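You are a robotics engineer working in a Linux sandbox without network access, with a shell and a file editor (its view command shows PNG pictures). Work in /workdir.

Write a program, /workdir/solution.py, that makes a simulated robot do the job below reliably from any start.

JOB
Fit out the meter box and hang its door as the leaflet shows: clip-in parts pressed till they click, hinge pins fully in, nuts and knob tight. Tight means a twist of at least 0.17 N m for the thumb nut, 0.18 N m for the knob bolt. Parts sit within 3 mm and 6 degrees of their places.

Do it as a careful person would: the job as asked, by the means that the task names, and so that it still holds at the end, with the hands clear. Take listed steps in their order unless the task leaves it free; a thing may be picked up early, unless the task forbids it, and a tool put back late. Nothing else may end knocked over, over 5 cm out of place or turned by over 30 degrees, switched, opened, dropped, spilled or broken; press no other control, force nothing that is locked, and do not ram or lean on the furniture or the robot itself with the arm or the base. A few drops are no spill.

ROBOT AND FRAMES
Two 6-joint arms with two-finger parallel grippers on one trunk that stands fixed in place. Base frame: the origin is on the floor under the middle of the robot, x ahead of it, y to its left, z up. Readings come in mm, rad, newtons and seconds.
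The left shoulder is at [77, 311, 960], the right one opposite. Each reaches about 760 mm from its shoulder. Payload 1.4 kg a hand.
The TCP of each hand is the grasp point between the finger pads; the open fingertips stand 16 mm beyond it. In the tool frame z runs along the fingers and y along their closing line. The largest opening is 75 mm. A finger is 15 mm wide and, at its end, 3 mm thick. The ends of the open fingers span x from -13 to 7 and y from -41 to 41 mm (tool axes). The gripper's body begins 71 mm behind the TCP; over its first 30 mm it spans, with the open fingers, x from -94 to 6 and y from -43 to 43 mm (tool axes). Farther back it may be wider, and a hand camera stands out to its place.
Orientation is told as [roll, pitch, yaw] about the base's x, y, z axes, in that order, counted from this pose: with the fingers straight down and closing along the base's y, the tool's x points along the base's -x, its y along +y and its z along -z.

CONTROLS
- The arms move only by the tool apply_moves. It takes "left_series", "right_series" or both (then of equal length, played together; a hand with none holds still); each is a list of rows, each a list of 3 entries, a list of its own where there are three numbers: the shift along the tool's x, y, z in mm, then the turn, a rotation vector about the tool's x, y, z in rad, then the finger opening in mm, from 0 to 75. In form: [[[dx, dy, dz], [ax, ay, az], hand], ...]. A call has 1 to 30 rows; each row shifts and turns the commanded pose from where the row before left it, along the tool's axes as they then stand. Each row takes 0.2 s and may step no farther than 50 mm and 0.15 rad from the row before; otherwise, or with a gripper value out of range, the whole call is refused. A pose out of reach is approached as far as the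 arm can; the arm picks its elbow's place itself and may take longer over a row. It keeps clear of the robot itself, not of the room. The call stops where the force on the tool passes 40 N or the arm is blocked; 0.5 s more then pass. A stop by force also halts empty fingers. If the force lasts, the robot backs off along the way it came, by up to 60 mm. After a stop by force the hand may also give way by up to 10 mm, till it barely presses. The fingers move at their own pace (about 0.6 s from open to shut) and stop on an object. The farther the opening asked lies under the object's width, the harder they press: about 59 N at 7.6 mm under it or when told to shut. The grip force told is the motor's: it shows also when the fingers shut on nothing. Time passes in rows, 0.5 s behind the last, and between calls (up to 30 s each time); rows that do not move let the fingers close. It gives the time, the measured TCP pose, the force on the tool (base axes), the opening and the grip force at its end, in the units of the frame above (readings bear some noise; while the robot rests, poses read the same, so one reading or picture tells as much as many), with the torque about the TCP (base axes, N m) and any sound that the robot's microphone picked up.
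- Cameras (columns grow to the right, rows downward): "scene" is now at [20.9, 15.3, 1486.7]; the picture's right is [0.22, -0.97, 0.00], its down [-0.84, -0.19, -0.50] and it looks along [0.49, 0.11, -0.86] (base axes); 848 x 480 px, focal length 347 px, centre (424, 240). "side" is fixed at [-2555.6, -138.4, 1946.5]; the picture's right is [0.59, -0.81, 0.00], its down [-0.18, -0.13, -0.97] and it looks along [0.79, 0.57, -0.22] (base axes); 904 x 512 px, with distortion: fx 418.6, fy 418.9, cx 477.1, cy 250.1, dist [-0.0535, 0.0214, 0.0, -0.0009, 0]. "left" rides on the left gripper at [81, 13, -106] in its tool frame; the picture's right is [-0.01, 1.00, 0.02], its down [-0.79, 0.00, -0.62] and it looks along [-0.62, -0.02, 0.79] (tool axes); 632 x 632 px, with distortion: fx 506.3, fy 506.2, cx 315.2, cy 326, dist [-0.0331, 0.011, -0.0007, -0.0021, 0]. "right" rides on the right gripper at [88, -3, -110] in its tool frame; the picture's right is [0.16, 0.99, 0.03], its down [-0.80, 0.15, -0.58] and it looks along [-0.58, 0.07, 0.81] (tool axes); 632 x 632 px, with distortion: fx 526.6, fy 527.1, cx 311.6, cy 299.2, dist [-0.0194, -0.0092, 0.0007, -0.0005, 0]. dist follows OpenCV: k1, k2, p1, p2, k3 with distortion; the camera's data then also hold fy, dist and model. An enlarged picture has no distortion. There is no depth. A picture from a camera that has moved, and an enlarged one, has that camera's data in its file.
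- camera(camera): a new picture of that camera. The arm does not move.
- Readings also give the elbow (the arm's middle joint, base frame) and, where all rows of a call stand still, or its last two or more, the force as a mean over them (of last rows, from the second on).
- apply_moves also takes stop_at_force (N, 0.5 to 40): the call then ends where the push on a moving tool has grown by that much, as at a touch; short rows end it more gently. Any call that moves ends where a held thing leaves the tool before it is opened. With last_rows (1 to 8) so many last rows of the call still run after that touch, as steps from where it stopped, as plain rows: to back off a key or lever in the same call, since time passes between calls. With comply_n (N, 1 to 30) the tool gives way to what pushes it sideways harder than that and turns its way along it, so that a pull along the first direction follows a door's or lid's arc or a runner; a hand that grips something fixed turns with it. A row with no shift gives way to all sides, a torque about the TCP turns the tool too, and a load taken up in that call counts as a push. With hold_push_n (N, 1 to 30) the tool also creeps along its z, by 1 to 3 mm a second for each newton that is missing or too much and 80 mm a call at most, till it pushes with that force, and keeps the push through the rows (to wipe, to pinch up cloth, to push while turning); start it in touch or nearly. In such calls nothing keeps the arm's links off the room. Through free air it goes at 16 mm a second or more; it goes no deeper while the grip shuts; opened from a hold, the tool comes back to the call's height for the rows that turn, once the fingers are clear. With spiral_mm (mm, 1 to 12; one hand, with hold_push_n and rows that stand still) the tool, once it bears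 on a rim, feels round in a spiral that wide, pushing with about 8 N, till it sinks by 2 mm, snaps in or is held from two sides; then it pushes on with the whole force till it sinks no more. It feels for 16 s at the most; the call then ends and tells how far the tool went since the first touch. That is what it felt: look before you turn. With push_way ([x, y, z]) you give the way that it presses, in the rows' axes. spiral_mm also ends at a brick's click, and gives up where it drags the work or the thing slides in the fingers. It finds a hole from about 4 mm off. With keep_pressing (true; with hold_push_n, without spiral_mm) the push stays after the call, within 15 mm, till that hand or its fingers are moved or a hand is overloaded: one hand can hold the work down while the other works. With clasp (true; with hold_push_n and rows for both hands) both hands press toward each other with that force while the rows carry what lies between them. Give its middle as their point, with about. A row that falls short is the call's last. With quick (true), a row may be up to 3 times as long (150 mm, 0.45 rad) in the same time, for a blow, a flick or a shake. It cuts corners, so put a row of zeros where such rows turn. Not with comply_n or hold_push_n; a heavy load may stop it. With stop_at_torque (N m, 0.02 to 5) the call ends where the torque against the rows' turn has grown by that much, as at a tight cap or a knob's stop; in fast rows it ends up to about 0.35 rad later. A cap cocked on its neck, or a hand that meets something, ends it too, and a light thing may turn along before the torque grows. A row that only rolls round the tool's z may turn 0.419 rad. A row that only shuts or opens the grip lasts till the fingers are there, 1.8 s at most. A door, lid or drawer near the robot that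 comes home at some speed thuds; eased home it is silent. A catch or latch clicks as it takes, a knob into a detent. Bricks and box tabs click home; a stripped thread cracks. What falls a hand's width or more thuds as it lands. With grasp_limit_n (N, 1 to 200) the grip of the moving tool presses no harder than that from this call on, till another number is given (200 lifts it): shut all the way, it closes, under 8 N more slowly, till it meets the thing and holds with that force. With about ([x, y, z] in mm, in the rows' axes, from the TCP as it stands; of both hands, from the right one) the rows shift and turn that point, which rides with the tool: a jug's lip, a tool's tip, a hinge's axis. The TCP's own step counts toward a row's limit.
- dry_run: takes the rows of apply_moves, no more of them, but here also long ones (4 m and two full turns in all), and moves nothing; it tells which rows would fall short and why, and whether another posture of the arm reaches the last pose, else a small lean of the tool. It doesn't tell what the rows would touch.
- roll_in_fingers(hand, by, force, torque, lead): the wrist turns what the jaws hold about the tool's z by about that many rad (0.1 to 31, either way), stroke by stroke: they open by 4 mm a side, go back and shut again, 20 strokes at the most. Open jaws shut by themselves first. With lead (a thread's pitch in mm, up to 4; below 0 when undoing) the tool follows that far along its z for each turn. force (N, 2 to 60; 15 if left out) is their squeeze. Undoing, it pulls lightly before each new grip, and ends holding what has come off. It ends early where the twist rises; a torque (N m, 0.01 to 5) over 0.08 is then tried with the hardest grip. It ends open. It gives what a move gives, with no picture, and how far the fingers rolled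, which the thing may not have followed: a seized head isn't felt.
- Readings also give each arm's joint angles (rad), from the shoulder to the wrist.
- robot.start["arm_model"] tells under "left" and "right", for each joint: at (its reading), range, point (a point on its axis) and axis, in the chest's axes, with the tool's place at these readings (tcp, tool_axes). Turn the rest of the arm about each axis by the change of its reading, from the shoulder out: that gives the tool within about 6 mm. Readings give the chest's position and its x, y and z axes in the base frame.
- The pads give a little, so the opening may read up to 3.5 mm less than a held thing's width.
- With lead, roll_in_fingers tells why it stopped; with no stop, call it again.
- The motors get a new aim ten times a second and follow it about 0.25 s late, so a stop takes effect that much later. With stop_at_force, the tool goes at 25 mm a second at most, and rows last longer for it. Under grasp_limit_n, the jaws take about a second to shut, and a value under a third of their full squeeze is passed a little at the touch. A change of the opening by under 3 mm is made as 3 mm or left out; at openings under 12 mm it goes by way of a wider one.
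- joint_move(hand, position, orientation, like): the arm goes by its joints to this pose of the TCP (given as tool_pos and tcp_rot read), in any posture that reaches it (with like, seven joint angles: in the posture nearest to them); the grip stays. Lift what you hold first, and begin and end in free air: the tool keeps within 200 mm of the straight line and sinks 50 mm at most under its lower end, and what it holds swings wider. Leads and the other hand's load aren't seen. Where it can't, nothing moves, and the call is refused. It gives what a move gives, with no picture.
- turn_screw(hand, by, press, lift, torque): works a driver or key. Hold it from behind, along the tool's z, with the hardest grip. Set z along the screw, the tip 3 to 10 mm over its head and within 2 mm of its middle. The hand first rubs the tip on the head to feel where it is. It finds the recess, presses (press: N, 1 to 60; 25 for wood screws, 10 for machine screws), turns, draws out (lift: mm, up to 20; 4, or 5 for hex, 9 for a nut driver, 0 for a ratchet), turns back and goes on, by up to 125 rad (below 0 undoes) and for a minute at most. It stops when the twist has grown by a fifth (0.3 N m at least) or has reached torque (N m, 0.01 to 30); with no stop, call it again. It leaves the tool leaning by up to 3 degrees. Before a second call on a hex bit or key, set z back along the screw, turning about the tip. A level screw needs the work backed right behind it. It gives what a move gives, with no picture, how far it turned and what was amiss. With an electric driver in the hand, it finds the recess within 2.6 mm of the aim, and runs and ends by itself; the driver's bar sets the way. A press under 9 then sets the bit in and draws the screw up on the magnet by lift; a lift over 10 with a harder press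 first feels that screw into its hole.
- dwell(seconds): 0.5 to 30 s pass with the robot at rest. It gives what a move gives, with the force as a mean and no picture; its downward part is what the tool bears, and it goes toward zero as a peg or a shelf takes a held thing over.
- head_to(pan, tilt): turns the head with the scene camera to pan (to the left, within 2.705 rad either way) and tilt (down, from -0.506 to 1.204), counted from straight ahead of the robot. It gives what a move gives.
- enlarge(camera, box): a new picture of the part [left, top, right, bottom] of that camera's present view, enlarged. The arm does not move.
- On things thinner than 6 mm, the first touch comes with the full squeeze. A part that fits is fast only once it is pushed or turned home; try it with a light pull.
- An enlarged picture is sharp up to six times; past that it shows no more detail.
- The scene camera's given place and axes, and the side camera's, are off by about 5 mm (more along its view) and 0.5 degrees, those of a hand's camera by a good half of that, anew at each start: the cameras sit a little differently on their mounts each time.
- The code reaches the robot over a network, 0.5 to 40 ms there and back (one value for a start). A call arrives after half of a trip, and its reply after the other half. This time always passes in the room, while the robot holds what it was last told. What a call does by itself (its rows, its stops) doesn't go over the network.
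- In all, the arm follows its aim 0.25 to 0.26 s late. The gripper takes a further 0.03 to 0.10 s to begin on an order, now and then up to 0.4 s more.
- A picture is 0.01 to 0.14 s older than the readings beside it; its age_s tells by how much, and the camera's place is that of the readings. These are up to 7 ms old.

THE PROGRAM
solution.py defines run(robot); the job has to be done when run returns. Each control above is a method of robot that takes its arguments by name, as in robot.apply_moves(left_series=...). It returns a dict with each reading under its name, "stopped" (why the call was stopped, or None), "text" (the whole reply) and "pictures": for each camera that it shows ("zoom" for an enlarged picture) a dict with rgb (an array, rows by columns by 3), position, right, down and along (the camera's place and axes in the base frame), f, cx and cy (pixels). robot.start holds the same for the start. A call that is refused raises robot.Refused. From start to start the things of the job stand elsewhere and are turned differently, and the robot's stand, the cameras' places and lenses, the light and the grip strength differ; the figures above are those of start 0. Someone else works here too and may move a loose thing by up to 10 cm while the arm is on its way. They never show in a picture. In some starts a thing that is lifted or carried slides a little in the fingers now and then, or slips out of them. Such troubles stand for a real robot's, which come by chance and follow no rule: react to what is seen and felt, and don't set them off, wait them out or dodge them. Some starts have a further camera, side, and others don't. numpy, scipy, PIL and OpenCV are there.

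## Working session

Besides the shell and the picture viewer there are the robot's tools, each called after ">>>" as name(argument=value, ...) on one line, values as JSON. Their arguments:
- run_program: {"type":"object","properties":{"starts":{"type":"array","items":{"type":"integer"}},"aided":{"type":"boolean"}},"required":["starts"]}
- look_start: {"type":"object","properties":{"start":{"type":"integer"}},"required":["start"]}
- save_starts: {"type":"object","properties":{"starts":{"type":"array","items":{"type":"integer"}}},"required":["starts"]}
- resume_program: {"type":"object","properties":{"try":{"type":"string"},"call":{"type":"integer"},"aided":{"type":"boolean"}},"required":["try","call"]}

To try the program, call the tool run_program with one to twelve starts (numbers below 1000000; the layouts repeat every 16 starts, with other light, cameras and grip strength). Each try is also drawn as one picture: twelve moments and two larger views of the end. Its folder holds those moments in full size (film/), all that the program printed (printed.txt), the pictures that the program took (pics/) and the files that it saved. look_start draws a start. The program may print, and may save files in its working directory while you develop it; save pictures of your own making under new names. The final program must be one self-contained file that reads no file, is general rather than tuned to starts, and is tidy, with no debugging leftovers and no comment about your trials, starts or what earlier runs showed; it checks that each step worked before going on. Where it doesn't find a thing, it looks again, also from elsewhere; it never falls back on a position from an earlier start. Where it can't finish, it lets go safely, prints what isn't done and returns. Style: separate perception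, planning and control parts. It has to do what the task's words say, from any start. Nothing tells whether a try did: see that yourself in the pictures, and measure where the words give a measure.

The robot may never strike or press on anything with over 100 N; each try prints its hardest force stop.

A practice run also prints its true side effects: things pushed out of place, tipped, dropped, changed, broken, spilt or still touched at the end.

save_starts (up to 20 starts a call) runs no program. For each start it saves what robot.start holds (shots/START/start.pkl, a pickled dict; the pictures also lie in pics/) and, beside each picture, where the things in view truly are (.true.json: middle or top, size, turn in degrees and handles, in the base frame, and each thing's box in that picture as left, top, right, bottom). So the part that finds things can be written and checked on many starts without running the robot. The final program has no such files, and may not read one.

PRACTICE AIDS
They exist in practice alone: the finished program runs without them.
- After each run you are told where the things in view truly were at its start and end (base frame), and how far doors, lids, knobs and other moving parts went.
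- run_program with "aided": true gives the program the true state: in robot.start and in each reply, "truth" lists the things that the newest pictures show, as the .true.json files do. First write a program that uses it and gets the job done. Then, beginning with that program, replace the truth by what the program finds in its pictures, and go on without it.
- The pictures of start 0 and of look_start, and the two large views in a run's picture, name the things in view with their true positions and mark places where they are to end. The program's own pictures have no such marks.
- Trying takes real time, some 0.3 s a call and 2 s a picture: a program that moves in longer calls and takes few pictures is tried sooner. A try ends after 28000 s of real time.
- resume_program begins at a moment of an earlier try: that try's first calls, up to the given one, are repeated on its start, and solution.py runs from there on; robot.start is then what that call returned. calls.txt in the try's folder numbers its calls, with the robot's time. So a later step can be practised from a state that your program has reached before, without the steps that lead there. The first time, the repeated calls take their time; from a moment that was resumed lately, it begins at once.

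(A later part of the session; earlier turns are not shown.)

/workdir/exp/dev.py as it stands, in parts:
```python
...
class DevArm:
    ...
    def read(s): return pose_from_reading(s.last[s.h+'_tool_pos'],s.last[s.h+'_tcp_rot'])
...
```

```bash
cd /workdir && grep -n "home_in(lifted(tool, 1.0" src/j_job.py; awk 'length>120 {print FILENAME":"FNR": "$0}' src/*.py; cat > /tmp/unused.py <<'E'
import ast,re,collections
s=open('/workdir/solution.py').read(); t=ast.parse(s); c=collections.Counter(re.findall(r'\w+',s))
for n in ast.walk(t):
    if isinstance(n,(ast.FunctionDef,ast.ClassDef)) and c[n.name]<2: print('unused',n.name)
    if isinstance(n,ast.Name) and isinstance(n.ctx,ast.Store) and c[n.id]<2: print('unused',n.id)
    if isinstance(n,ast.Attribute) and isinstance(n.ctx,ast.Store) and len(re.findall(r'\.'+n.attr+r'\b',s))<2: print('unused attr',n.attr)
    if isinstance(n,ast.FunctionDef):
        names=collections.Counter(x.id for x in ast.walk(n) if isinstance(x,ast.Name) and isinstance(x.ctx,ast.Load))
        for a in n.args.args:
            if a.arg!='self' and not names[a.arg]: print('unused arg',n.name,a.arg)
        for x in ast.walk(n):
            if isinstance(x,ast.Name) and isinstance(x.ctx,ast.Store) and not names[x.id] and x.id!='_': print('unused local',n.name,x.id)
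E
python /tmp/unused.py
```

```text
138:                arm.home_in(lifted(tool, 1.0, axis), 1.6, 0.6 * axis)
src/a_geometry.py:170:         """How much nearer to its deck the robot, which goes by the readings, lets the wrist's motors and the camera come."""
src/a_geometry.py:185:         """Joints for a stack of tool poses, and their margin to the joints' limits (rad), to full stretch or the deck (dm)."""
src/d_fitting.py:250:             fit = align([coarse], [body.at(start @ body.pose) for body in bodies], share * uncertainty, pivot, blockers, 300)
src/d_fitting.py:256:     fit = align([view], [body.at(best @ body.pose) for body in bodies], spread(2.0, 0.008), apply(best, pivot), blockers)
src/e_recognise.py:8: LOOK_ALIKE = {"black": ("black", "grey", "iron", "hole", "ink"), "grey": ("black", "grey", "iron", "hole", "ink", "steel"),
src/e_recognise.py:112:         return Guess(1.0 if fit.samples < 25 else score * ramp(norm(fit.twist[:3]), 12, 4), body.at(body.pose @ spin), False, 0)
src/e_recognise.py:119:         for body, half, front in ((self.box, BOARD_X[1] + 15, BOARD_Y[0] - 15), (self.home, BENCH_HALF, BENCH_FRONT - 10)):
src/e_recognise.py:127:         """Points just over the ground about which there is much of the kind's colour, and no known thing to account for it."""
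src/e_recognise.py:152:             body = Body(kind.shape, pose(middle - rotation @ kind.shape.centroid * self.box.scale, rotation), self.box.scale)
src/e_recognise.py:162:                 guess = best_first([guess, attempt(guess.body.world(kind.shape.centroid), rotation, 3, True, guess.doubt)])[0]
src/e_recognise.py:215:                 paint(labels, self.coarse.project(corners) - corner, names.index(item.colour) if item.colour in names else 1)
src/f_calibration.py:108:         fit = align_widely(view, bodies, doubt, pivot, blockers) if wide else align([view], bodies, doubt, pivot, blockers)
src/f_world.py:50:     """Fits the jig to a view, given the doubts across and along the line of sight and about the level and upright axes."""
src/f_world.py:205:         for part, place in zip((part for part in self.parts if part.kind in (KNOB, PIN)), (KNOB_IN_RACK, *PINS_IN_RACK)):
src/g_planning.py:32:         balls, angles = gripper_balls(round(width + 2)), np.arange(0, 360 / (folds if hold.across is Z else 1), 7.5) * DEG
src/g_planning.py:41:                 cramped = sum(touches(body, tool, balls, miss * np.array([X, -X, Z]) @ rotation.T).any() for miss in (1.5, 3))
src/g_planning.py:71:     """How far points keep from the leaflet behind the box, the wall at the bench's end, the robot's deck and its trunk."""
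src/g_planning.py:75:     return np.minimum.reduce([room, np.maximum(x - 175, z - 860), np.hypot(x - 60, np.maximum(np.abs(y) - 300, 0)) - 60])
src/g_planning.py:127:             lack = max((needed - self.clearance(tools, balls, steps)).max(), min(*deck_room[[0, -1]], 16) - 2 - deck_room.min())
src/g_planning.py:197:                 blind = self.space.blindness(hand, lifted(place @ self.tools[some], 15), apply(place, self.middle) + 5 * Z,
src/g_planning.py:352:         distances = np.linalg.norm((joints[:, None] - (chosen or [np.median(joints, 0)])) * [2, 2, 1, 1, 1, 0.5], axis=2)
src/i_handling.py:247:         """The small parts that would not ride safely on the board: off it, on its very edge, or apt to roll or topple."""
src/i_handling.py:255:         return [part for part in self.world.parts if part.body and not (part.kind.large or part.fitted) and astray(part)]
src/i_handling.py:296:                 gone, steers = max(reached.mean(), 0), np.clip(steers - (0.08, 0.08, 0.15) * astray, (-3, -3, -8), (3, 3, 0))
src/j_job.py:124:         """Offers the load to its seat with a light push, again and again. Yields whether it is in, and how far aside."""
src/j_job.py:127:         if self.space().blindness(arm.hand, lifted([mouth @ inverse(arm.load.pose)], 10), mouth[:3, 3] + 10 * Z)[0] > 0.5:
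unused run
unused __getitem__
unused attr share
```

```bash
cd /workdir && ls && wc -l src/*.py solution.py && awk 'length>120 {print FILENAME":"FNR": "$0}' src/*.py
```

```text
bak
data
exp
mk.sh
pics
runs
shots
solution.py
src
start0
tools
   231 src/a_geometry.py
   265 src/b_solids.py
   236 src/c_models.py
   272 src/d_fitting.py
   228 src/e_recognise.py
   113 src/f_calibration.py
   275 src/f_world.py
   354 src/g_planning.py
   189 src/h_control.py
   310 src/i_handling.py
   271 src/j_job.py
  2744 solution.py
  5488 total
src/a_geometry.py:170:         """How much nearer to its deck the robot, which goes by the readings, lets the wrist's motors and the camera come."""
src/a_geometry.py:185:         """Joints for a stack of tool poses, and their margin to the joints' limits (rad), to full stretch or the deck (dm)."""
src/d_fitting.py:250:             fit = align([coarse], [body.at(start @ body.pose) for body in bodies], share * uncertainty, pivot, blockers, 300)
src/d_fitting.py:256:     fit = align([view], [body.at(best @ body.pose) for body in bodies], spread(2.0, 0.008), apply(best, pivot), blockers)
src/e_recognise.py:8: LOOK_ALIKE = {"black": ("black", "grey", "iron", "hole", "ink"), "grey": ("black", "grey", "iron", "hole", "ink", "steel"),
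src/e_recognise.py:112:         return Guess(1.0 if fit.samples < 25 else score * ramp(norm(fit.twist[:3]), 12, 4), body.at(body.pose @ spin), False, 0)
src/e_recognise.py:119:         for body, half, front in ((self.box, BOARD_X[1] + 15, BOARD_Y[0] - 15), (self.home, BENCH_HALF, BENCH_FRONT - 10)):
src/e_recognise.py:127:         """Points just over the ground about which there is much of the kind's colour, and no known thing to account for it."""
src/e_recognise.py:152:             body = Body(kind.shape, pose(middle - rotation @ kind.shape.centroid * self.box.scale, rotation), self.box.scale)
src/e_recognise.py:162:                 guess = best_first([guess, attempt(guess.body.world(kind.shape.centroid), rotation, 3, True, guess.doubt)])[0]
src/e_recognise.py:215:                 paint(labels, self.coarse.project(corners) - corner, names.index(item.colour) if item.colour in names else 1)
src/f_calibration.py:108:         fit = align_widely(view, bodies, doubt, pivot, blockers) if wide else align([view], bodies, doubt, pivot, blockers)
src/f_world.py:50:     """Fits the jig to a view, given the doubts across and along the line of sight and about the level and upright axes."""
src/f_world.py:205:         for part, place in zip((part for part in self.parts if part.kind in (KNOB, PIN)), (KNOB_IN_RACK, *PINS_IN_RACK)):
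src/g_planning.py:32:         balls, angles = gripper_balls(round(width + 2)), np.arange(0, 360 / (folds if hold.across is Z else 1), 7.5) * DEG
src/g_planning.py:41:                 cramped = sum(touches(body, tool, balls, miss * np.array([X, -X, Z]) @ rotation.T).any() for miss in (1.5, 3))
src/g_planning.py:71:     """How far points keep from the leaflet behind the box, the wall at the bench's end, the robot's deck and its trunk."""
src/g_planning.py:75:     return np.minimum.reduce([room, np.maximum(x - 175, z - 860), np.hypot(x - 60, np.maximum(np.abs(y) - 300, 0)) - 60])
src/g_planning.py:127:             lack = max((needed - self.clearance(tools, balls, steps)).max(), min(*deck_room[[0, -1]], 16) - 2 - deck_room.min())
src/g_planning.py:197:                 blind = self.space.blindness(hand, lifted(place @ self.tools[some], 15), apply(place, self.middle) + 5 * Z,
src/g_planning.py:352:         distances = np.linalg.norm((joints[:, None] - (chosen or [np.median(joints, 0)])) * [2, 2, 1, 1, 1, 0.5], axis=2)
src/i_handling.py:247:         """The small parts that would not ride safely on the board: off it, on its very edge, or apt to roll or topple."""
src/i_handling.py:255:         return [part for part in self.world.parts if part.body and not (part.kind.large or part.fitted) and astray(part)]
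src/i_handling.py:296:                 gone, steers = max(reached.mean(), 0), np.clip(steers - (0.08, 0.08, 0.15) * astray, (-3, -3, -8), (3, 3, 0))
src/j_job.py:124:         """Offers the load to its seat with a light push, again and again. Yields whether it is in, and how far aside."""
src/j_job.py:127:         if self.space().blindness(arm.hand, lifted([mouth @ inverse(arm.load.pose)], 10), mouth[:3, 3] + 10 * Z)[0] > 0.5:
```

```bash
cd /workdir && cat mk.sh && cat exp/dev3.py && cat tools/ed.py
```

```text
#!/bin/bash
cd /workdir; cat src/*.py ${@/#/exp/} > solution.py; python3 -c "exec(compile(open('solution.py').read(),'solution.py','exec'))"


import pickle, time, os, traceback
np.set_printoptions(precision=2,suppress=True,linewidth=200)
class Spy:
    def __init__(s,r): s.r=r; s.start=r.start; s.Refused=r.Refused; s.n=0; s.truth=[]; s.last=r.start; s.t0=time.time()
    def __getattr__(s,name):
        f=getattr(s.r,name)
        def g(**kw):
            s.n+=1; o=f(**kw)
            if o.get('truth'): s.truth=o['truth']; pickle.dump((s.n,s.truth),open('truth.pkl','ab'))
            if name in('camera','joint_move') and 'heard' in o['text']: log('NOTE',name,re.findall('heard.*',o['text']))
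            if 'left_tool_pos' in o:
                s.last=o
                if name=='apply_moves' and note().strip(): log('NOTE',note())
            return o
        return g
SPY=[None]
def stamp(): return f'[{SPY[0].n} {SPY[0].last["clock"]:.0f}s]'
def log(*a): print(stamp(),*a,file=open('log.txt','a'))
def say(*a): print(stamp(),*a,flush=True); log(*a)
def note(): return ' | '.join(l for l in SPY[0].last['text'].split('\n') if not l.startswith(('clock','left','right','chest','head','stops so far')))
def tr(name): return [(t['centre'],t['yaw'],t['tilt']) for t in SPY[0].truth if t['name']==name]
def drawn(v,bs,name,others=(),zoom=1):
    im=cv2.resize(v.rgb,None,fx=zoom,fy=zoom,interpolation=cv2.INTER_CUBIC)
    if bs:
        e=EdgeSet(v,bs,others,np.zeros(3),3000)
        for u in (e.pixels+.5)*zoom-.5: cv2.circle(im,tuple((u*16).astype(int)),6,(255,0,255),-1,cv2.LINE_AA,4)
    os.makedirs('dbg',exist_ok=True); cv2.imwrite(f'dbg/{SPY[0].n:04d}_{name.replace(" ","_")}.jpg',im[:,:,::-1],[1,85])
_align=align
LAST=[None]
def align(*a,**k):
    LAST[0]=_align(*a,**k); return LAST[0]
def fs(): f=LAST[0]; return f'{f.score:.2f} n{f.samples} {f.twist[:3].round(1)} {(f.twist[3:]/DEG).round(1)}'
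def hook(cls,name,after=None,before=None):
    f=getattr(cls,name)
    def g(s,*a,**k):
        if before: before(s,*a,**k)
        r=f(s,*a,**k)
        if after: after(s,r,*a,**k)
        return r
    setattr(cls,name,g)
def off(arm,place,world):
    d=arm.held.pose@inverse(place); R=world.box.pose[:3,:3]; t=pose_twist(d,place[:3,3]); return f'{(t[:3]@R).round(1)} {(t[3:]@R/DEG).round(1)}'
def lean(T): return f'{math.acos(np.clip(-T[2,2],-1,1))/DEG:.0f}'
hook(World,'sight',lambda s,r,arm,view,*a,**k: log('   sight',fs()))
hook(World,'sight_part',lambda s,r,arm,view,part,*a,**k:(log('   part',part.kind.name,fs()),drawn(view,[part.body],'part_'+part.kind.name)))
hook(World,'sight_depth',lambda s,r,view,part,*a,**k:(log('   depth',part.kind.name,r,fs()),drawn(view,[part.body],'depth_'+part.kind.name,s.bodies(part))))
def _load(s,r,arm,view,*a,**k):
    log('   load',fs(),'w',arm.width); v=copy.copy(view); v.blockers=v.blockers[:1]; drawn(v,[arm.held]+s.jig[:1]+[p.body for p in s.parts if p.fitted and p.body],'load_'+arm.part.kind.name)
hook(World,'sight_load',_load)
Part.elusive=False; Part.blanks=[]
SV=[None]
hook(World,'scene_view',lambda s,r,*a:SV.__setitem__(0,r))
hook(Fitter,'play',lambda s,r,*a:log('  play',round(r,1)))
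hook(World,'track_jig',lambda s,r,*a,**k:log('   jig',fs(),s.calibration['box']))
FD=[None]
hook(World,'finder',lambda s,r,*a:FD.__setitem__(0,r))
hook(World,'survey',lambda s,r,*a:(log('survey missing',[p.kind.name for p in s.parts if not p.body]),drawn(FD[0].view.reduced(2),[p.body for p in s.parts if p.body and not p.fitted],'survey')))
hook(Finder,'recheck',lambda s,r,kind,body,*a:r.score<kind.least_score+.25 and log('   recheck',kind.name,body.middle.round(),round(r.score,2),fs()))
hook(Finder,'find',lambda s,r,kind,*a:log('   find',kind.name,[(round(float(g.score),2),g.body.middle.round()) for g in r]))
hook(Arm,'home_in',lambda s,r,goal,*a,**k:log('   home',(s.tool-goal)[:3,3].round(1)))
ARC=[0]
hook(Arm,'arc',lambda s,r,t,a,ang,*x:ARC.__setitem__(0,ang))
hook(Arm,'follow',lambda s,r,p:(ARC[0]<0 and log(f'   twist {s.twist:.2f} by {ARC[0]/DEG:.0f}',s.width,lean(s.tool),(s.posture.lead/DEG).round(1)),ARC.__setitem__(0,0)))
hook(Fitter,'misfit',lambda s,r,*a:log('  misfit',round(r[0],1),r[1][:2].round(1)))
hook(Arm,'glide',lambda s,r,goal,*a,**k: a and norm(a[0])>5 and log('   push',round(norm(a[0])),(s.tool-goal)[:3,3].round(1),SPY[0].last[s.hand+'_wrist_force']))
hook(Handler,'pick',lambda s,r,part,grasp,*a:say('NO ROOM',part.kind.name) if not r else log('pick',part.kind.name,grasp.hand,f'{grasp.width:.1f} reads {r.width} lean',lean(r.tool),'grip',SPY[0].last[r.hand+'_grip_force'],'tip',apply(inverse(r.load.pose),(0,0,FINGERTIP)).round(1),'plan',apply(grasp.tool,(0,0,FINGERTIP)).round(1)))
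hook(Handler,'check',lambda s,r,arm,place,*a:log('  off',off(arm,place,s.world),'lean',lean(arm.tool)))
def _ti(s,t): say('TROUBLE',str(t)[:100]); log(str(t)[100:],''.join([f'{x.name}:{x.lineno} ' for x in traceback.extract_stack()[-12:-1] if x.name!='g']))
Trouble.__init__=_ti
hook(Fitter,'carry_out',lambda s,r,st:checkpoint(s,st.kind.name))
hook(Fitter,'draw_near',lambda s,r:checkpoint(s,'pulled'),lambda s:checkpoint(s,'bearings'))
hook(Fitter,'clear_up',lambda s,r:(checkpoint(s,'end'),say('home off',s.world.home.local(s.world.box.pose[:3,3])[:2].round(),round((yaw_of(s.world.box.pose)-yaw_of(s.world.home.pose))/DEG,1),f'{time.time()-SPY[0].t0:.0f}s real {time.process_time():.0f}s cpu')))
def _loud(f):
    def g(*a):
        try: return f(*a)
        except Trouble: raise
        except Exception as e: say('CRASH',repr(e)[:100]); log(traceback.format_exc()); raise
    return g
_persist=Fitter.persist
Fitter.persist=lambda s,f,*a:_persist(s,_loud(f),*a)
Fitter.recover=_loud(Fitter.recover); Fitter.get_bearings=_loud(Fitter.get_bearings)
hook(Fitter,'recover',None,lambda s:checkpoint(s,'',True))
_run=run
def run(robot): SPY[0]=Spy(robot); _run(SPY[0])
class Pk(pickle.Pickler):
    def persistent_id(s,o):
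        if isinstance(o,Spy): return 'SPY'
        if isinstance(o,(Kind,Shape,type)):
            for k,v in globals().items():
                if v is o: return k
                if isinstance(v,Kind) and v.shape is o: return k+'.shape'
class Un(pickle.Unpickler):
    def persistent_load(s,k): return SPY[0] if k=='SPY' else eval(k)
def checkpoint(h,tag='',quiet=False):
    with open(f'state{SPY[0].n}.pkl','wb') as f: Pk(f).dump(h.__dict__)
    log('SAVED' if quiet else 'CHECKPOINT',tag,f'{time.time()-SPY[0].t0:.0f}s real {time.process_time():.0f}s cpu')
def restore(robot,run,n):
    SPY[0]=Spy(robot); h=Fitter.__new__(Fitter); h.__dict__.update(Un(open(f'/workdir/runs/{run}/state{n}.pkl','rb')).load()); SPY[0].n=n; return h
def sub(f,a,b,n=1):
    f='/workdir/'+f; s=open(f).read(); assert a in s,(f,a); open(f,'w').write(s.replace(a,b,n))
def cut(f,a,b,new):
    """replace from the start of a up to (not including) b"""
    f='/workdir/'+f; s=open(f).read(); i=s.index(a); j=s.index(b,i+1) if b else len(s); open(f,'w').write(s[:i]+new+s[j:])
```

```bash
cd /workdir && cat src/j_job.py
```

```text
# ======================================================================================
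# Control, part 3: fitting the parts, in the leaflet's order.
# ======================================================================================

Step = collections.namedtuple("Step", "kind fastening seat rim inside turn", defaults=[np.eye(3)])
PANEL = np.array([0, 27.5, RAIL_TOP])
STEPS = (  # A part that is off centre is stopped at `rim` over its seat; one that has entered is lower than `inside`.
    *(Step(CABLE_GROMMET, "clip", (*at, -3.2), 5.5, 3.8) for at in CABLE_HOLES),
    Step(EARTH_GROMMET, "clip", (*EARTH_HOLE, -3.2), 5.5, 3.8),
    Step(FUSE_BOARD, "rest", PANEL, 14.2, 11.0),
    *(Step(NUT, "thread", (*at, RAIL_TOP + 4.1), 11.0, 8.2) for at in STUDS),
    *(Step(CARRIER, "clip", PANEL + (*at, BASE_FLOOR), 8.3, 6.8) for at in FUSE_BASES),
    Step(LINK, "clip", PANEL + (*LINK_FRAME, 4.1), 5.0, 3.3),
    Step(SWITCH, "clip", PANEL + (*SWITCH_FRAME, 4.1), 5.0, 3.3),
    Step(METER, "clip", PANEL + (*METER_FRAME, 4.1), 5.0, 3.3),
    Step(COVER, "clip", PANEL + (*METER_FRAME, 4.1) + (0, -31.45, 7.9), 10.3, 7.0),
    Step(DOOR, "rest", (0, 0, 49.0), 11.0, 8.0),
    *(Step(PIN, "slide", (side * (HINGE_END - 43.5), HINGE_Y, HINGE_Z), 43.5, 39.5, rot(side * Y * math.pi / 2))
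      for side in (-1, 1)),
    Step(KNOB, "thread", (*KNOB_HOLE, 48.5), 13.0, 8.0),
    Step(WINDOW, "clip", (*CUT_OUT, 58.5), 4.0, 2.8))
KNOB_TO_RACK = Step(KNOB, "rest", KNOB_IN_RACK[:3, 3], 14.0, 9.0, KNOB_IN_RACK[:3, :3])
PITCH, SNUG, TIGHT, VERY_TIGHT = 1.0, 0.14, 0.24, 0.34


class Fitter(Handler):
    def persist(self, action, *arguments):
        """Carries out an action; after trouble, frees the hands, looks the bench over and tries again."""
        trouble = self.latest_pick = None
        for _ in range(12):
            try:
                if trouble:
                    self.recover()
                return action(*arguments)
            except Exception as error:
                trouble = error
        raise Trouble(str(trouble))

    def recover(self):
        if self.latest_pick:
            (part, grasp), self.latest_pick = self.latest_pick, None
            part.failed_grasps.append(grasp)
        for arm in self.arms.values():
            self.get_clear(arm)
        self.look_round()

    def look_round(self):
        self.park()
        self.world.track_jig(6.0)
        self.world.survey()
        self.search()

    def draw_near(self):
        """Makes the parts safe on the board and draws it to where the arms reach well into the box."""
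        world, tended = self.world, []
        while part := next((part for part in self.strays() if tended.count(part) < 2), None):
            tended.append(part)
            with contextlib.suppress(Trouble):
                self.persist(self.secure, part)
            if not self.strays():
                self.persist(self.look_round)
        with contextlib.suppress(Trouble):
            self.persist(self.slide_jig, np.clip(world.home.pose[0, 3] - WORKING_DISTANCE, 0, LONGEST_PULL), 25)
        self.persist(self.look_round)

    def secure(self, part):
        if part not in self.strays():
            return
        if part.kind is KNOB:
            self.bed_down(*self.fetch(part, KNOB_TO_RACK), KNOB_TO_RACK)
        else:
            self.put_on_board(part)

    def carry_out(self, step):
        part = next((part for part in self.world.parts if part.fitted is step), None) or self.fit(step)
        if step.fastening == "thread":
            self.tighten(part, step)

    def clear_up(self):
        """Frees the hands and slides the board back to where it stood."""
        self.persist(self.recover)
        self.persist(self.slide_jig, 8, 12)

    def fetch(self, part, step):
        box = self.world.box
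        seat = pose(np.multiply(step.seat, box.scale), step.turn)
        return self.bring(part, [seat], (step.rim * box.scale + 18) * box.pose[:3, :3] @ step.turn[:, 2])

    def fit(self, step):
        """Brings a part to its seat and presses it in, or sets it on its thread. Gives the part."""
        parts = [part for part in self.world.parts if part.kind is step.kind and part.body and not part.fitted]
        if not parts:
            raise Trouble(f"no {step.kind.name} is to be seen")
        seat = self.world.box.place(pose(step.seat, step.turn))
        part = min(parts, key=lambda part: gap(part.body.pose, seat)[0])
        try:
            arm, place = self.fetch(part, step)
        except Stuck:
            if step.fastening != "thread" or gap(part.body.pose, seat)[0] > step.rim:
                raise
            part.fitted, part.body = step, part.body.at(lifted(seat, step.inside / 2))
            return part
        try:
            {"clip": self.clip_in, "thread": self.start_thread}.get(step.fastening, self.bed_down)(arm, place, step)
        except Trouble:
            if step.fastening == "clip" and arm.clicked:
                part.fitted, part.body = step, Body(part.kind.shape, place, self.world.box.scale)
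            elif step.fastening == "slide" and arm.part:
                arm.glide(lifted(place @ inverse(arm.load.pose), step.rim + 8, place[:3, 2]))
            raise
        part.fitted = step
        return part

    def misfit(self, arm, place):
        """Looks how far the load still stands out of its seat, at its worst corner, and its shift across it."""
        self.check(arm, place)
        held, seated = arm.held, arm.load.at(place)
        height = float(((held.corners - seated.corners) @ place[:3, 2]).max())
        return height, (held.middle - seated.middle) @ place[:3, :3] * [1, 1, 0]

    def offers(self, arm, place, step):
        """Offers the load to its seat with a light push, again and again. Yields whether it is in, and how far aside."""
        axis, rim = place[:3, 2], step.rim * self.world.box.scale
        mouth = lifted(place, rim, axis)
        if self.space().blindness(arm.hand, lifted([mouth @ inverse(arm.load.pose)], 10), mouth[:3, 3] + 10 * Z)[0] > 0.5:
            self.hover(arm, lifted(mouth, 18, axis), 27)
        self.hover(arm, mouth, 18, axis)
        sight, tries = unit(apply(inverse(mouth) @ arm.tool, arm.chain.camera)), []
        blur, capture = (3 * unit(sight * [1, 1, 0]), 2.0) if step.fastening == "slide" else (2 * sight, 1.2)
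        for attempt in range(14):
            aim = next_aim(tries, blur, capture)
            arm.glide(mouth @ pose(aim + 7 * Z) @ inverse(arm.load.pose))
            self.check(arm, place)
            tool = mouth @ pose(aim) @ inverse(arm.load.pose)
            if step.fastening == "slide":
                arm.home_in(lifted(tool, 1.0, axis), 1.6, 0.6 * axis)
            path, push = arm.line(tool, speed=12), -(3 + 0.3 * attempt) * axis
            arm.follow(path + arm.line(lifted(tool, -min(rim / 2, 6), axis), push, place[:3, 3], start=path[-1]))
            height, aside = self.misfit(arm, place)
            tries.append((aim, aside))
            yield height < step.inside * self.world.box.scale and norm(aside) < 5.5, norm(aside)
        raise Trouble(f"the {step.kind.name} does not enter its seat")

    def press(self, arm, tool, axis, point, forces):
        """Presses harder and harder, till something is heard to snap in, and eases off to a light push."""
        for force in forces:
            if not arm.clicked:
                arm.glide(tool, -force * axis, point)
        arm.glide(tool, -6 * axis, point)

    def clip_in(self, arm, place, step):
        """Presses the load till it clicks: first as it is held, then with the fingertips on its top."""
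        part, axis, opening = arm.part, place[:3, 2], arm.width - 10 if arm.width > 27 else 0
        for attempt, (entered, aside) in enumerate(self.offers(arm, place, step)):
            tool = place @ inverse(arm.load.pose)
            if entered or aside < 1.0 + 0.3 * attempt or arm.clicked:
                self.press(arm, tool, axis, place[:3, 3], (10, 16, 22))
                height, aside = (0, 0) if arm.clicked else self.misfit(arm, place)
                if height < step.inside and norm(aside) < 3:
                    break
        self.release(arm, place)
        if not arm.clicked:
            tool, point = pressing_pose(part.body, tool, opening)
            arm.set_fingers(opening)
            arm.home_in(lifted(tool, 4, axis), 2.0, axis)
            arm.glide(lifted(tool, 1, axis), -3 * axis, point)
            self.press(arm, tool, axis, point, (12, 18, 24, 28, 32, 35))
            arm.glide(lifted(tool, 14, axis))
        if not arm.clicked:
            raise Trouble(f"the {part.kind.name} does not click")

    def start_thread(self, arm, place, step):
        if any(entered for entered, _ in self.offers(arm, place, step)):
            self.release(arm, lifted(place, (arm.held.pose - place)[2, 3]))

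    def bed_down(self, arm, place, step):
        """Pushes a part that only rests or slides in its seat all the way in, lets go of it and looks at it."""
        part, axis = arm.part, place[:3, 2]
        for entered, _ in self.offers(arm, place, step):
            for force in (6, 9, 12) if entered else ():
                arm.glide(place @ inverse(arm.load.pose), -(arm.weight + force) * axis, place[:3, 3], speed=20)
                height, aside = self.misfit(arm, place)
                home = height < (2.5 if part.kind.large else force / 6)
                if norm(aside) > 5.5 or home and step.fastening == "slide" and self.play(arm, place) > 5:
                    break
                if home:
                    arm.glide(place @ inverse(arm.load.pose), -arm.weight * Z - axis, place[:3, 3])
                    self.release(arm, place)
                    return self.inspect(arm, part, place, 2.0)

    def play(self, arm, place):
        """Feels how far a pin can be moved across its bore: one that has slid along the hinge's outside is free."""
        axis, tool = place[:3, 2], arm.tool
        way, ends = unit(cross(axis, tool[:3, 1])), []
        for shift in (8, -8):
            arm.glide(shifted(tool, shift * way + 3 * axis))
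            ends.append(apply(arm.tool, PAD_MIDDLE) @ way)
        path = arm.line(tool)
        arm.follow(path + arm.line(tool, -6 * axis, place[:3, 3], start=path[-1]))
        return ends[0] - ends[1]

    def inspect(self, arm, part, place, tolerance):
        """Looks whether a part is in its seat and stands out by no more than a tolerance."""
        view, axis = self.world.hand_view(arm), place[:3, 2]
        if self.world.sight(arm, view, place[:3, 3]) and self.world.sight_depth(view, part, axis) is False:
            part.fitted = None
            raise Trouble(f"the {part.kind.name} is not seen in its seat")
        if (part.body.pose - place)[:3, 3] @ axis > tolerance:
            raise Trouble(f"the {part.kind.name} stands out of its seat")

    def tighten(self, part, step):
        """Screws a nut or bolt down, stroke by stroke, till it is tight."""
        world, place = self.world, self.world.box.place(pose(step.seat))
        axis, plan = place[:3, 3], turning_stroke(part.kind, world.box.scale, place, self.space(part))
        if not plan:
            raise Trouble(f"no hand can turn the {part.kind.name}")
        arm, stroke, width = self.call_up(plan[0]), plan[1], plan[2]
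        arm.opening, twists = width + STROKE_PLAY, [0.0]
        self.travel(arm, lifted(stroke[0], part.body.pose[2, 3] - axis[2] + 22))
        part.fitted = None
        self.inspect(arm, part, place, step.inside)
        part.fitted, height, index = step, part.body.pose[2, 3] - axis[2], 0
        while twists[-1] < VERY_TIGHT and sum(twist > TIGHT for twist in twists[-6:]) < 3:
            tools = lifted(stroke, max(height, 0))
            if height < -4 * PITCH:
                part.fitted = None
                raise Trouble(f"the {part.kind.name} does not come tight")
            if index == len(stroke) - 1:
                arm.set_fingers(width + STROKE_PLAY)
                arm.follow(arm.arc(tools[-1], axis, index * STROKE_STEP))
                arm.get_in_step()
                index = 0
                world.sight(arm, world.hand_view(arm), axis)
            elif twists[-1] > TIGHT:
                arm.set_fingers(width + STROKE_PLAY)
            if arm.opening:
                arm.home_in(tools[index], 1.8)
                arm.set_fingers(0)
                if not -4.5 < arm.width - width < 3:
                    raise Trouble(f"the fingers missed the {part.kind.name}")
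            steps = min(2 if max(twists[-3:]) > SNUG else 6 if height < 1.5 * PITCH else 12, len(stroke) - 1 - index)
            arm.follow(arm.arc(tools[index], axis, -steps * STROKE_STEP, -1.5 * Z))
            index, height = index + steps, height - PITCH * steps * STROKE_STEP / (2 * math.pi)
            part.body = part.body.at(lifted(place, max(height, 0)))
            twists.append(arm.twist)
        arm.set_fingers(width + STROKE_PLAY)
        arm.glide(lifted(tools[index], 15))
        arm.rise(12)
        self.inspect(arm, part, place, 2.0)
        part.body = part.body.at(place)


def run(robot):
    fitter, left_to_do = Fitter(robot), list(STEPS)
    try:
        fitter.get_bearings()
        fitter.persist(fitter.search)
        fitter.draw_near()
        while left_to_do:
            fitter.persist(fitter.carry_out, left_to_do[0])
            del left_to_do[0]
        print("All parts are fitted.")
    except Exception as trouble:
        print(f"Stopped because {trouble}. Not done: {', '.join(step.kind.name for step in left_to_do)}.")
    try:
        if fitter.world.home:
            fitter.clear_up()
    except Trouble as trouble:
        print(f"The board is not back in its place: {trouble}.")
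```

```bash
cd /workdir && cat src/i_handling.py
```

```text
# ======================================================================================
# Control, part 2: picking parts up, carrying them and setting them down.
# ======================================================================================

class Handler:
    """Moves parts about with one hand at a time, while the other one is parked."""

    def __init__(self, robot):
        self.robot, self.world = robot, World(robot)
        self.calibration = self.world.calibration
        self.arms = {hand: Arm(robot, hand, self.calibration) for hand in HANDS}
        self.latest_pick, self.random = None, np.random.default_rng(0)

    def get_bearings(self):
        """Finds the box, learns from views of it how each arm's readings err, and finds the parts."""
        world = self.world
        for hand, arm in self.arms.items():
            arm.command = PARKED[hand]
            arm.get_in_step()
        world.find_box()
        for hand, arm in self.arms.items():
            arm.opening, seen = 30.0, 0
            tools = viewing_poses(self.calibration.mount(hand), world.box, world.box.world((0, 0, 20)), 335)
            for joints in unlike_postures(arm.chain, tools, 14):
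                if seen < 7:
                    arm.fly([arm.joints, joints])
                    view = world.hand_view(arm)
                    if seen < 3:
                        world.sight_fingers(arm, view)
                    if world.sight(arm, view, world.box.middle, 0.38):
                        world.note_grey(view, hand)
                        seen += 1
            arm.fly([arm.joints, arm.chain.solve(PARKED[hand])[0]])
            if seen < 4:
                raise Trouble(f"the {hand} camera does not show the box")
        world.take_stock()

    def space(self, *without):
        return Space(self.world.relief(*without), self.world.home, {hand: arm.chain for hand, arm in self.arms.items()})

    def travel(self, arm, tool):
        """Goes through the air to a pose, clear of what stands on the bench."""
        arm.get_in_step(only_if_lost=bool(arm.part))
        goal = arm.chain.reach_for(tool)
        corners = self.space().route(arm.hand, arm.target, goal, max(arm.opening, arm.width), arm.load)
        if not corners:
            raise Trouble("there is no free way")
        arm.fly(corners)

    def park(self, *arms):
        for arm in arms or self.arms.values():
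            if gap(arm.tool, PARKED[arm.hand])[0] > 60:
                self.travel(arm, PARKED[arm.hand])

    def call_up(self, hand):
        """Parks the other arm, and uses the free view that this gives to see whether the box has moved."""
        other = self.arms[HANDS[hand == "left"]]
        if gap(other.tool, PARKED[other.hand])[0] > 60:
            self.park()
            self.world.track_jig()
        return self.arms[hand]

    def pick(self, part, grasp, away):
        """Looks at a part from close by, takes it and shifts it away. Gives the arm, or None if the grasp won't do."""
        world, arm, self.latest_pick = self.world, self.call_up(grasp.hand), (part, grasp)
        tool = part.body.pose @ grasp.tool
        arm.opening, up = self.space(part).roomy_opening(arm.hand, tool, grasp.width)[0], way_out(tool)
        rise = max(part.body.corners[:, 2].max() + 12 - apply(tool, (0, 0, FINGERTIP))[2], 22)
        self.travel(arm, lifted(tool, rise, up))
        if not self.look_at(arm, part):
            return None
        tool = part.body.pose @ grasp.tool
        opening, room = self.space(part).roomy_opening(arm.hand, tool, grasp.width)
        if room < -1:
            part.failed_grasps.append(grasp)
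            return None
        if abs(opening - arm.opening) > 2.5:
            arm.set_fingers(opening)
        if gap(arm.tool, lifted(tool, rise, up))[0] > 2.5:
            arm.glide(lifted(tool, rise - 4, up))
        self.straddle(arm, part, grasp)
        arm.set_fingers(0)
        if not -4.5 < arm.width - grasp.width < 3:
            raise Trouble(f"the fingers shut to {arm.width} mm on the {grasp.width:.1f} mm of the {part.kind.name}")
        arm.take(part, centred(inverse(arm.tool) @ part.body.pose, inverse(grasp.tool)))
        tool = arm.tool
        arm.glide(shifted(tool, away))
        if (arm.tool - tool)[:3, 3] @ unit(away) < 0.3 * norm(away):
            arm.glide(tool)
            self.release(arm, tool @ arm.load.pose)
            raise Stuck(f"the {part.kind.name} does not come away")
        if not world.sight_load(arm, world.hand_view(arm), 2.0):
            raise Trouble(f"the {part.kind.name} sits badly in the fingers")
        return arm

    def straddle(self, arm, part, grasp):
        """Brings the open fingers round a part, and looks whether they are."""
        for tolerance in (2.3, 2.8, 3.5):
            tool = part.body.pose @ grasp.tool
            arm.home_in(tool, 1.6, way_out(tool))
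            view = self.world.hand_view(arm)
            self.world.sight(arm, view, part.body.middle)
            self.world.sight_part(arm, view, part)
            if gap(arm.tool, part.body.pose @ grasp.tool)[0] < tolerance:
                return
        raise Trouble(f"the fingers don't get round the {part.kind.name}")

    def hover(self, arm, place, height, axis=Z):
        """Carries the load to over a place, and looks how hand and load stand."""
        self.travel(arm, lifted(place @ inverse(arm.load.pose), height, axis))
        self.check(arm, place, 1.0)

    def check(self, arm, place, doubt=0.3):
        view = self.world.hand_view(arm)
        self.world.sight(arm, view, place[:3, 3])
        if not self.world.sight_load(arm, view, doubt):
            raise Trouble(f"the {arm.part.kind.name} has slipped in the fingers")

    def release(self, arm, place):
        """Lets go of the load at a place and draws back."""
        tool, held = arm.tool, arm.load.at(place)
        arm.set_fingers(self.space().roomy_opening(arm.hand, tool, arm.width + 2)[0])
        arm.drop().settle(held)
        arm.glide(lifted(tool, 15, way_out(tool)))
        arm.rise(max(held.corners[:, 2].max() + 14 - apply(arm.tool, (0, 0, FINGERTIP))[2], 8))

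    def lower(self, arm, place):
        tool = place @ inverse(arm.load.pose)
        path = arm.line(tool, speed=20)
        arm.follow(path + arm.line(tool, -(arm.weight + 0.8) * Z, place[:3, 3], start=path[-1]))
        self.release(arm, shifted(place, (arm.held.pose - place)[:3, 3] * [1, 1, 0]))

    def put(self, arm, place):
        part = arm.part
        self.hover(arm, place, HOVER)
        self.lower(arm, place)
        self.look_at(arm, part)

    def look_at(self, arm, part):
        """Corrects the places of a lying part and of its neighbours. Tells whether it lay where it was expected."""
        world, view = self.world, self.world.hand_view(arm)
        world.sight(arm, view, part.body.middle)
        spot, as_expected = part.body.middle, world.sight_part(arm, view, part)
        if as_expected:
            part.settle(part.body)
        else:
            part.lose()
            world.find_missing(world.finder(view, arm.hand))
        if not part.body:
            part.elusive, part.blanks = True, part.blanks + [spot] * part.elusive
            raise Trouble(f"the {part.kind.name} is no longer where it was")
        for other in world.parts:
            if other is not part and other.body and not other.fitted and other.body.distance(part.body.middle) < 45:
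                world.sight_part(arm, view, other)
        return as_expected

    def search(self):
        """Looks with the hands for the parts that the head doesn't make out: where they may be, then all over."""
        world = self.world
        for part in world.parts:
            bodies = [body for body in (part.trace, part.hunch and part.hunch.body) if body]
            for spots in ([body.middle for body in bodies], world.box.world(HIDING_PLACES)):
                for hand, spot in itertools.product(HANDS, spots):
                    if not part.body:
                        with contextlib.suppress(Trouble):
                            self.peer(hand, part, spot)

    def peer(self, hand, part, spot):
        """Looks at a spot from two sides, unless the part turns up sooner."""
        world, space = self.world, self.space()
        spot = np.append(spot[:2], max(space.relief.height(spot, -6), space.relief.bench) + 8)
        far = any(other.kind.large and not other.body for other in world.parts)
        tools = viewing_poses(self.calibration.mount(hand), world.box, spot, 340 if far else 230)
        good = (space.blindness(hand, tools, spot) < 0.1) & (np.abs(tools[:, 1, 3] - ARM_BASE[hand][1]) < 460)
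        for joints in unlike_postures(space.chains[hand], tools[good], 2):
            if not part.body:
                arm = self.call_up(hand)
                arm.opening = 60.0
                self.travel(arm, arm.chain.forward(joints))
                view = world.hand_view(arm)
                world.sight(arm, view, spot)
                world.find_missing(world.finder(view, hand))

    def stops(self, part, near, stands=None):
        """The places where a part may be set down."""
        box, relief = self.world.box, self.space(part).relief
        if part.kind.large:
            return wide_resting_places(part.kind, box, self.world.home, relief)
        return resting_places(part.kind, box, relief, near, stands)

    def get_clear(self, arm):
        """After trouble: eases off, sets down what the hand still holds and parks it."""
        arm.get_in_step(only_if_lost=True)
        if gap(arm.tool, PARKED[arm.hand])[0] < 60 and not arm.part:
            return
        if arm.torques.any():
            arm.fly([arm.target, arm.joints])
        if arm.part and (arm.width < 0.5 * arm.grip or arm.part.fitted):
            arm.drop()
        if not arm.part and arm.width > 3:
            arm.set_fingers(max(arm.opening, arm.width + 8))
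        arm.rise(35)
        if arm.part:
            self.set_aside(arm)
        self.park(arm)

    def set_aside(self, arm):
        """Sets the load down within easy reach, not at the same place each time; if need be, tilted."""
        for stands in (None, [arm.held.pose[:3, :3]], [TOOL_DOWN @ arm.load.pose[:3, :3]]):
            places = np.reshape(self.stops(arm.part, arm.held.middle, stands), (-1, 1, 4, 4))
            places = (places @ arm.part.kind.alike).reshape(-1, 4, 4)
            tools = places @ inverse(arm.load.pose)
            costs = self.space().pose_costs(arm.hand, arm.joints, tools, arm.width + 8)
            if costs.min() < 2500:
                break
        best = np.argmin(costs + self.random.uniform(0, 300, len(costs)))
        self.travel(arm, lifted(tools[best], HOVER))
        self.lower(arm, places[best])

    def bring(self, part, goals, approach=HOVER * Z):
        """Takes a part in a grasp that suits one of some places, setting it down on the way if need be.

        The places are in the box's frame. Gives the arm and the place that it suits, in the room.
        """
        for _ in range(7):
            box = self.world.box
            planner = Planner(part.kind, box.scale, self.space(part), part.failed_grasps)
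            choices = (self.stops(part, part.body.middle, stands) for stands in (part.kind.stands, part.kind.rests))
            transfers = (planner.first_transfer(part.body.pose, box.pose @ goals, stops, approach) for stops in choices)
            if not (transfer := next(filter(None, transfers), None)):
                break
            way = (transfer.place - part.body.pose)[:3, 3]
            seated = transfer.final and norm(way) < norm(approach) and norm(cross(way, unit(approach))) < 4
            arm = self.pick(part, transfer.grasp, approach if seated else HOVER * Z)
            place = self.world.box.pose @ inverse(box.pose) @ transfer.place
            if arm and transfer.final:
                return arm, place
            if arm:
                self.put(arm, place)
        part.lose()
        self.search()
        raise Trouble(f"no grasp takes the {part.kind.name} to its place")

    def strays(self):
        """The small parts that would not ride safely on the board: off it, on its very edge, or apt to roll or topple."""
        box = self.world.box

        def astray(part):
            (x, y, _), height = box.local(part.body.middle), box.local(part.body.corners)[:, 2].min() - BOARD_TOP
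            unsteady = part.kind is KNOB or part.kind.round and abs(part.body.pose[2, 2]) < 0.9
            return height < -4 or y < BOARD_Y[0] + 5 or abs(x) > BOARD_X[1] - 5 or unsteady and height < 10

        return [part for part in self.world.parts if part.body and not (part.kind.large or part.fitted) and astray(part)]

    def put_on_board(self, part):
        places = resting_places(part.kind, self.world.box, self.space(part).relief, part.body.middle)
        upright = [place for place in places if place[2, 2] > 0.9]
        self.put(*self.bring(part, inverse(self.world.box.pose) @ (upright or places)))

    def slide_jig(self, offset, tolerance):
        """Slides the box on its board, with both hands on its front wall, to some way before its first place."""
        home, spots = self.world.home, np.array([(x, -101, 0) for x in WALL_GRIPS])
        for leeway in (0, 0, 3, 8, 18):
            shifts = home.world(spots) - offset * home.pose[:3, 1] - self.world.box.world(spots)
            aside, ahead, _ = shifts.mean(0) @ home.pose[:3, :3]
            if abs(ahead) < tolerance + leeway:
                return
            way = home.pose[:3, :3] @ unit([np.clip(aside / abs(ahead), -0.2, 0.2), np.sign(ahead), 0])
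            self.shove(way, shifts @ way, ahead < 0)
        raise Trouble("the board does not slide")

    def shove(self, way, lengths, pulling):
        """Pushes or pulls the places of the front wall that the hands take, each by its length, or till one slips."""
        box, contact, arms, firsts, lasts = self.world.box, WALL_CONTACT[pulling], list(self.arms.values()), [], []
        self.park()
        for arm, x, length in zip(arms, WALL_GRIPS, lengths):
            firsts.append(wall_pose(arm.chain, box, x, pulling))
            lasts.append(wall_pose(arm.chain, box.at(shifted(box.pose, length * way)), x, pulling))
            arm.opening, before = 0.0, shifted(firsts[-1], -7 * way)
            self.travel(arm, before @ pose(-45 * Z) if pulling else lifted(before, 35))
            self.world.sight(arm, self.world.hand_view(arm), before[:3, 3])
            arm.glide(before)
        gone, forces, steers, astray = 0.0, np.full(2, 3.0), np.zeros((2, 3)), np.zeros((2, 3))
        overrun = min(20, lengths.mean() / 2) if pulling else 4
        try:
            while gone < lengths.mean() - overrun and forces.max() < 26 and astray[:, 2].max() < 22:
                share = min((gone + 8) / lengths.mean(), 1)
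                tools = [blend(first, last, share) for first, last in zip(firsts, lasts)]
                drive({arm: arm.line(tool, force * way + steer, apply(tool, contact), speed=15)
                       for arm, tool, force, steer in zip(arms, tools, forces, steers)})
                moved = np.array([apply(arm.tool, contact) - apply(first, contact) for arm, first in zip(arms, firsts)])
                reached, astray = moved @ way - 0.1 * forces, moved - np.outer(moved @ way, way)
                forces = np.maximum(forces + np.clip(0.2 * (share * lengths - reached), -1.5, 1.5), 2)
                gone, steers = max(reached.mean(), 0), np.clip(steers - (0.08, 0.08, 0.15) * astray, (-3, -3, -8), (3, 3, 0))
        finally:
            drive({arm: arm.line(shifted(arm.tool, -10 * way)) for arm in arms})
            self.world.move_jig(pose(gone * way))
            for arm in arms:
                arm.fly([arm.target, arm.chain.reach_for(lifted(arm.tool @ pose(-12 * Z), 42))])
            self.park()
            self.world.track_jig(20.0)


def centred(found, planned):
    """Where a part comes to sit in the tool's frame, once the closing fingers have squared and centred it."""
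    middle = apply(found @ inverse(planned), PAD_MIDDLE)
    square = turned(found, rotvec(swing(found[:3, :3] @ planned[1, :3], Y)), middle)
    return shifted(square, -middle[1] * Y)
```

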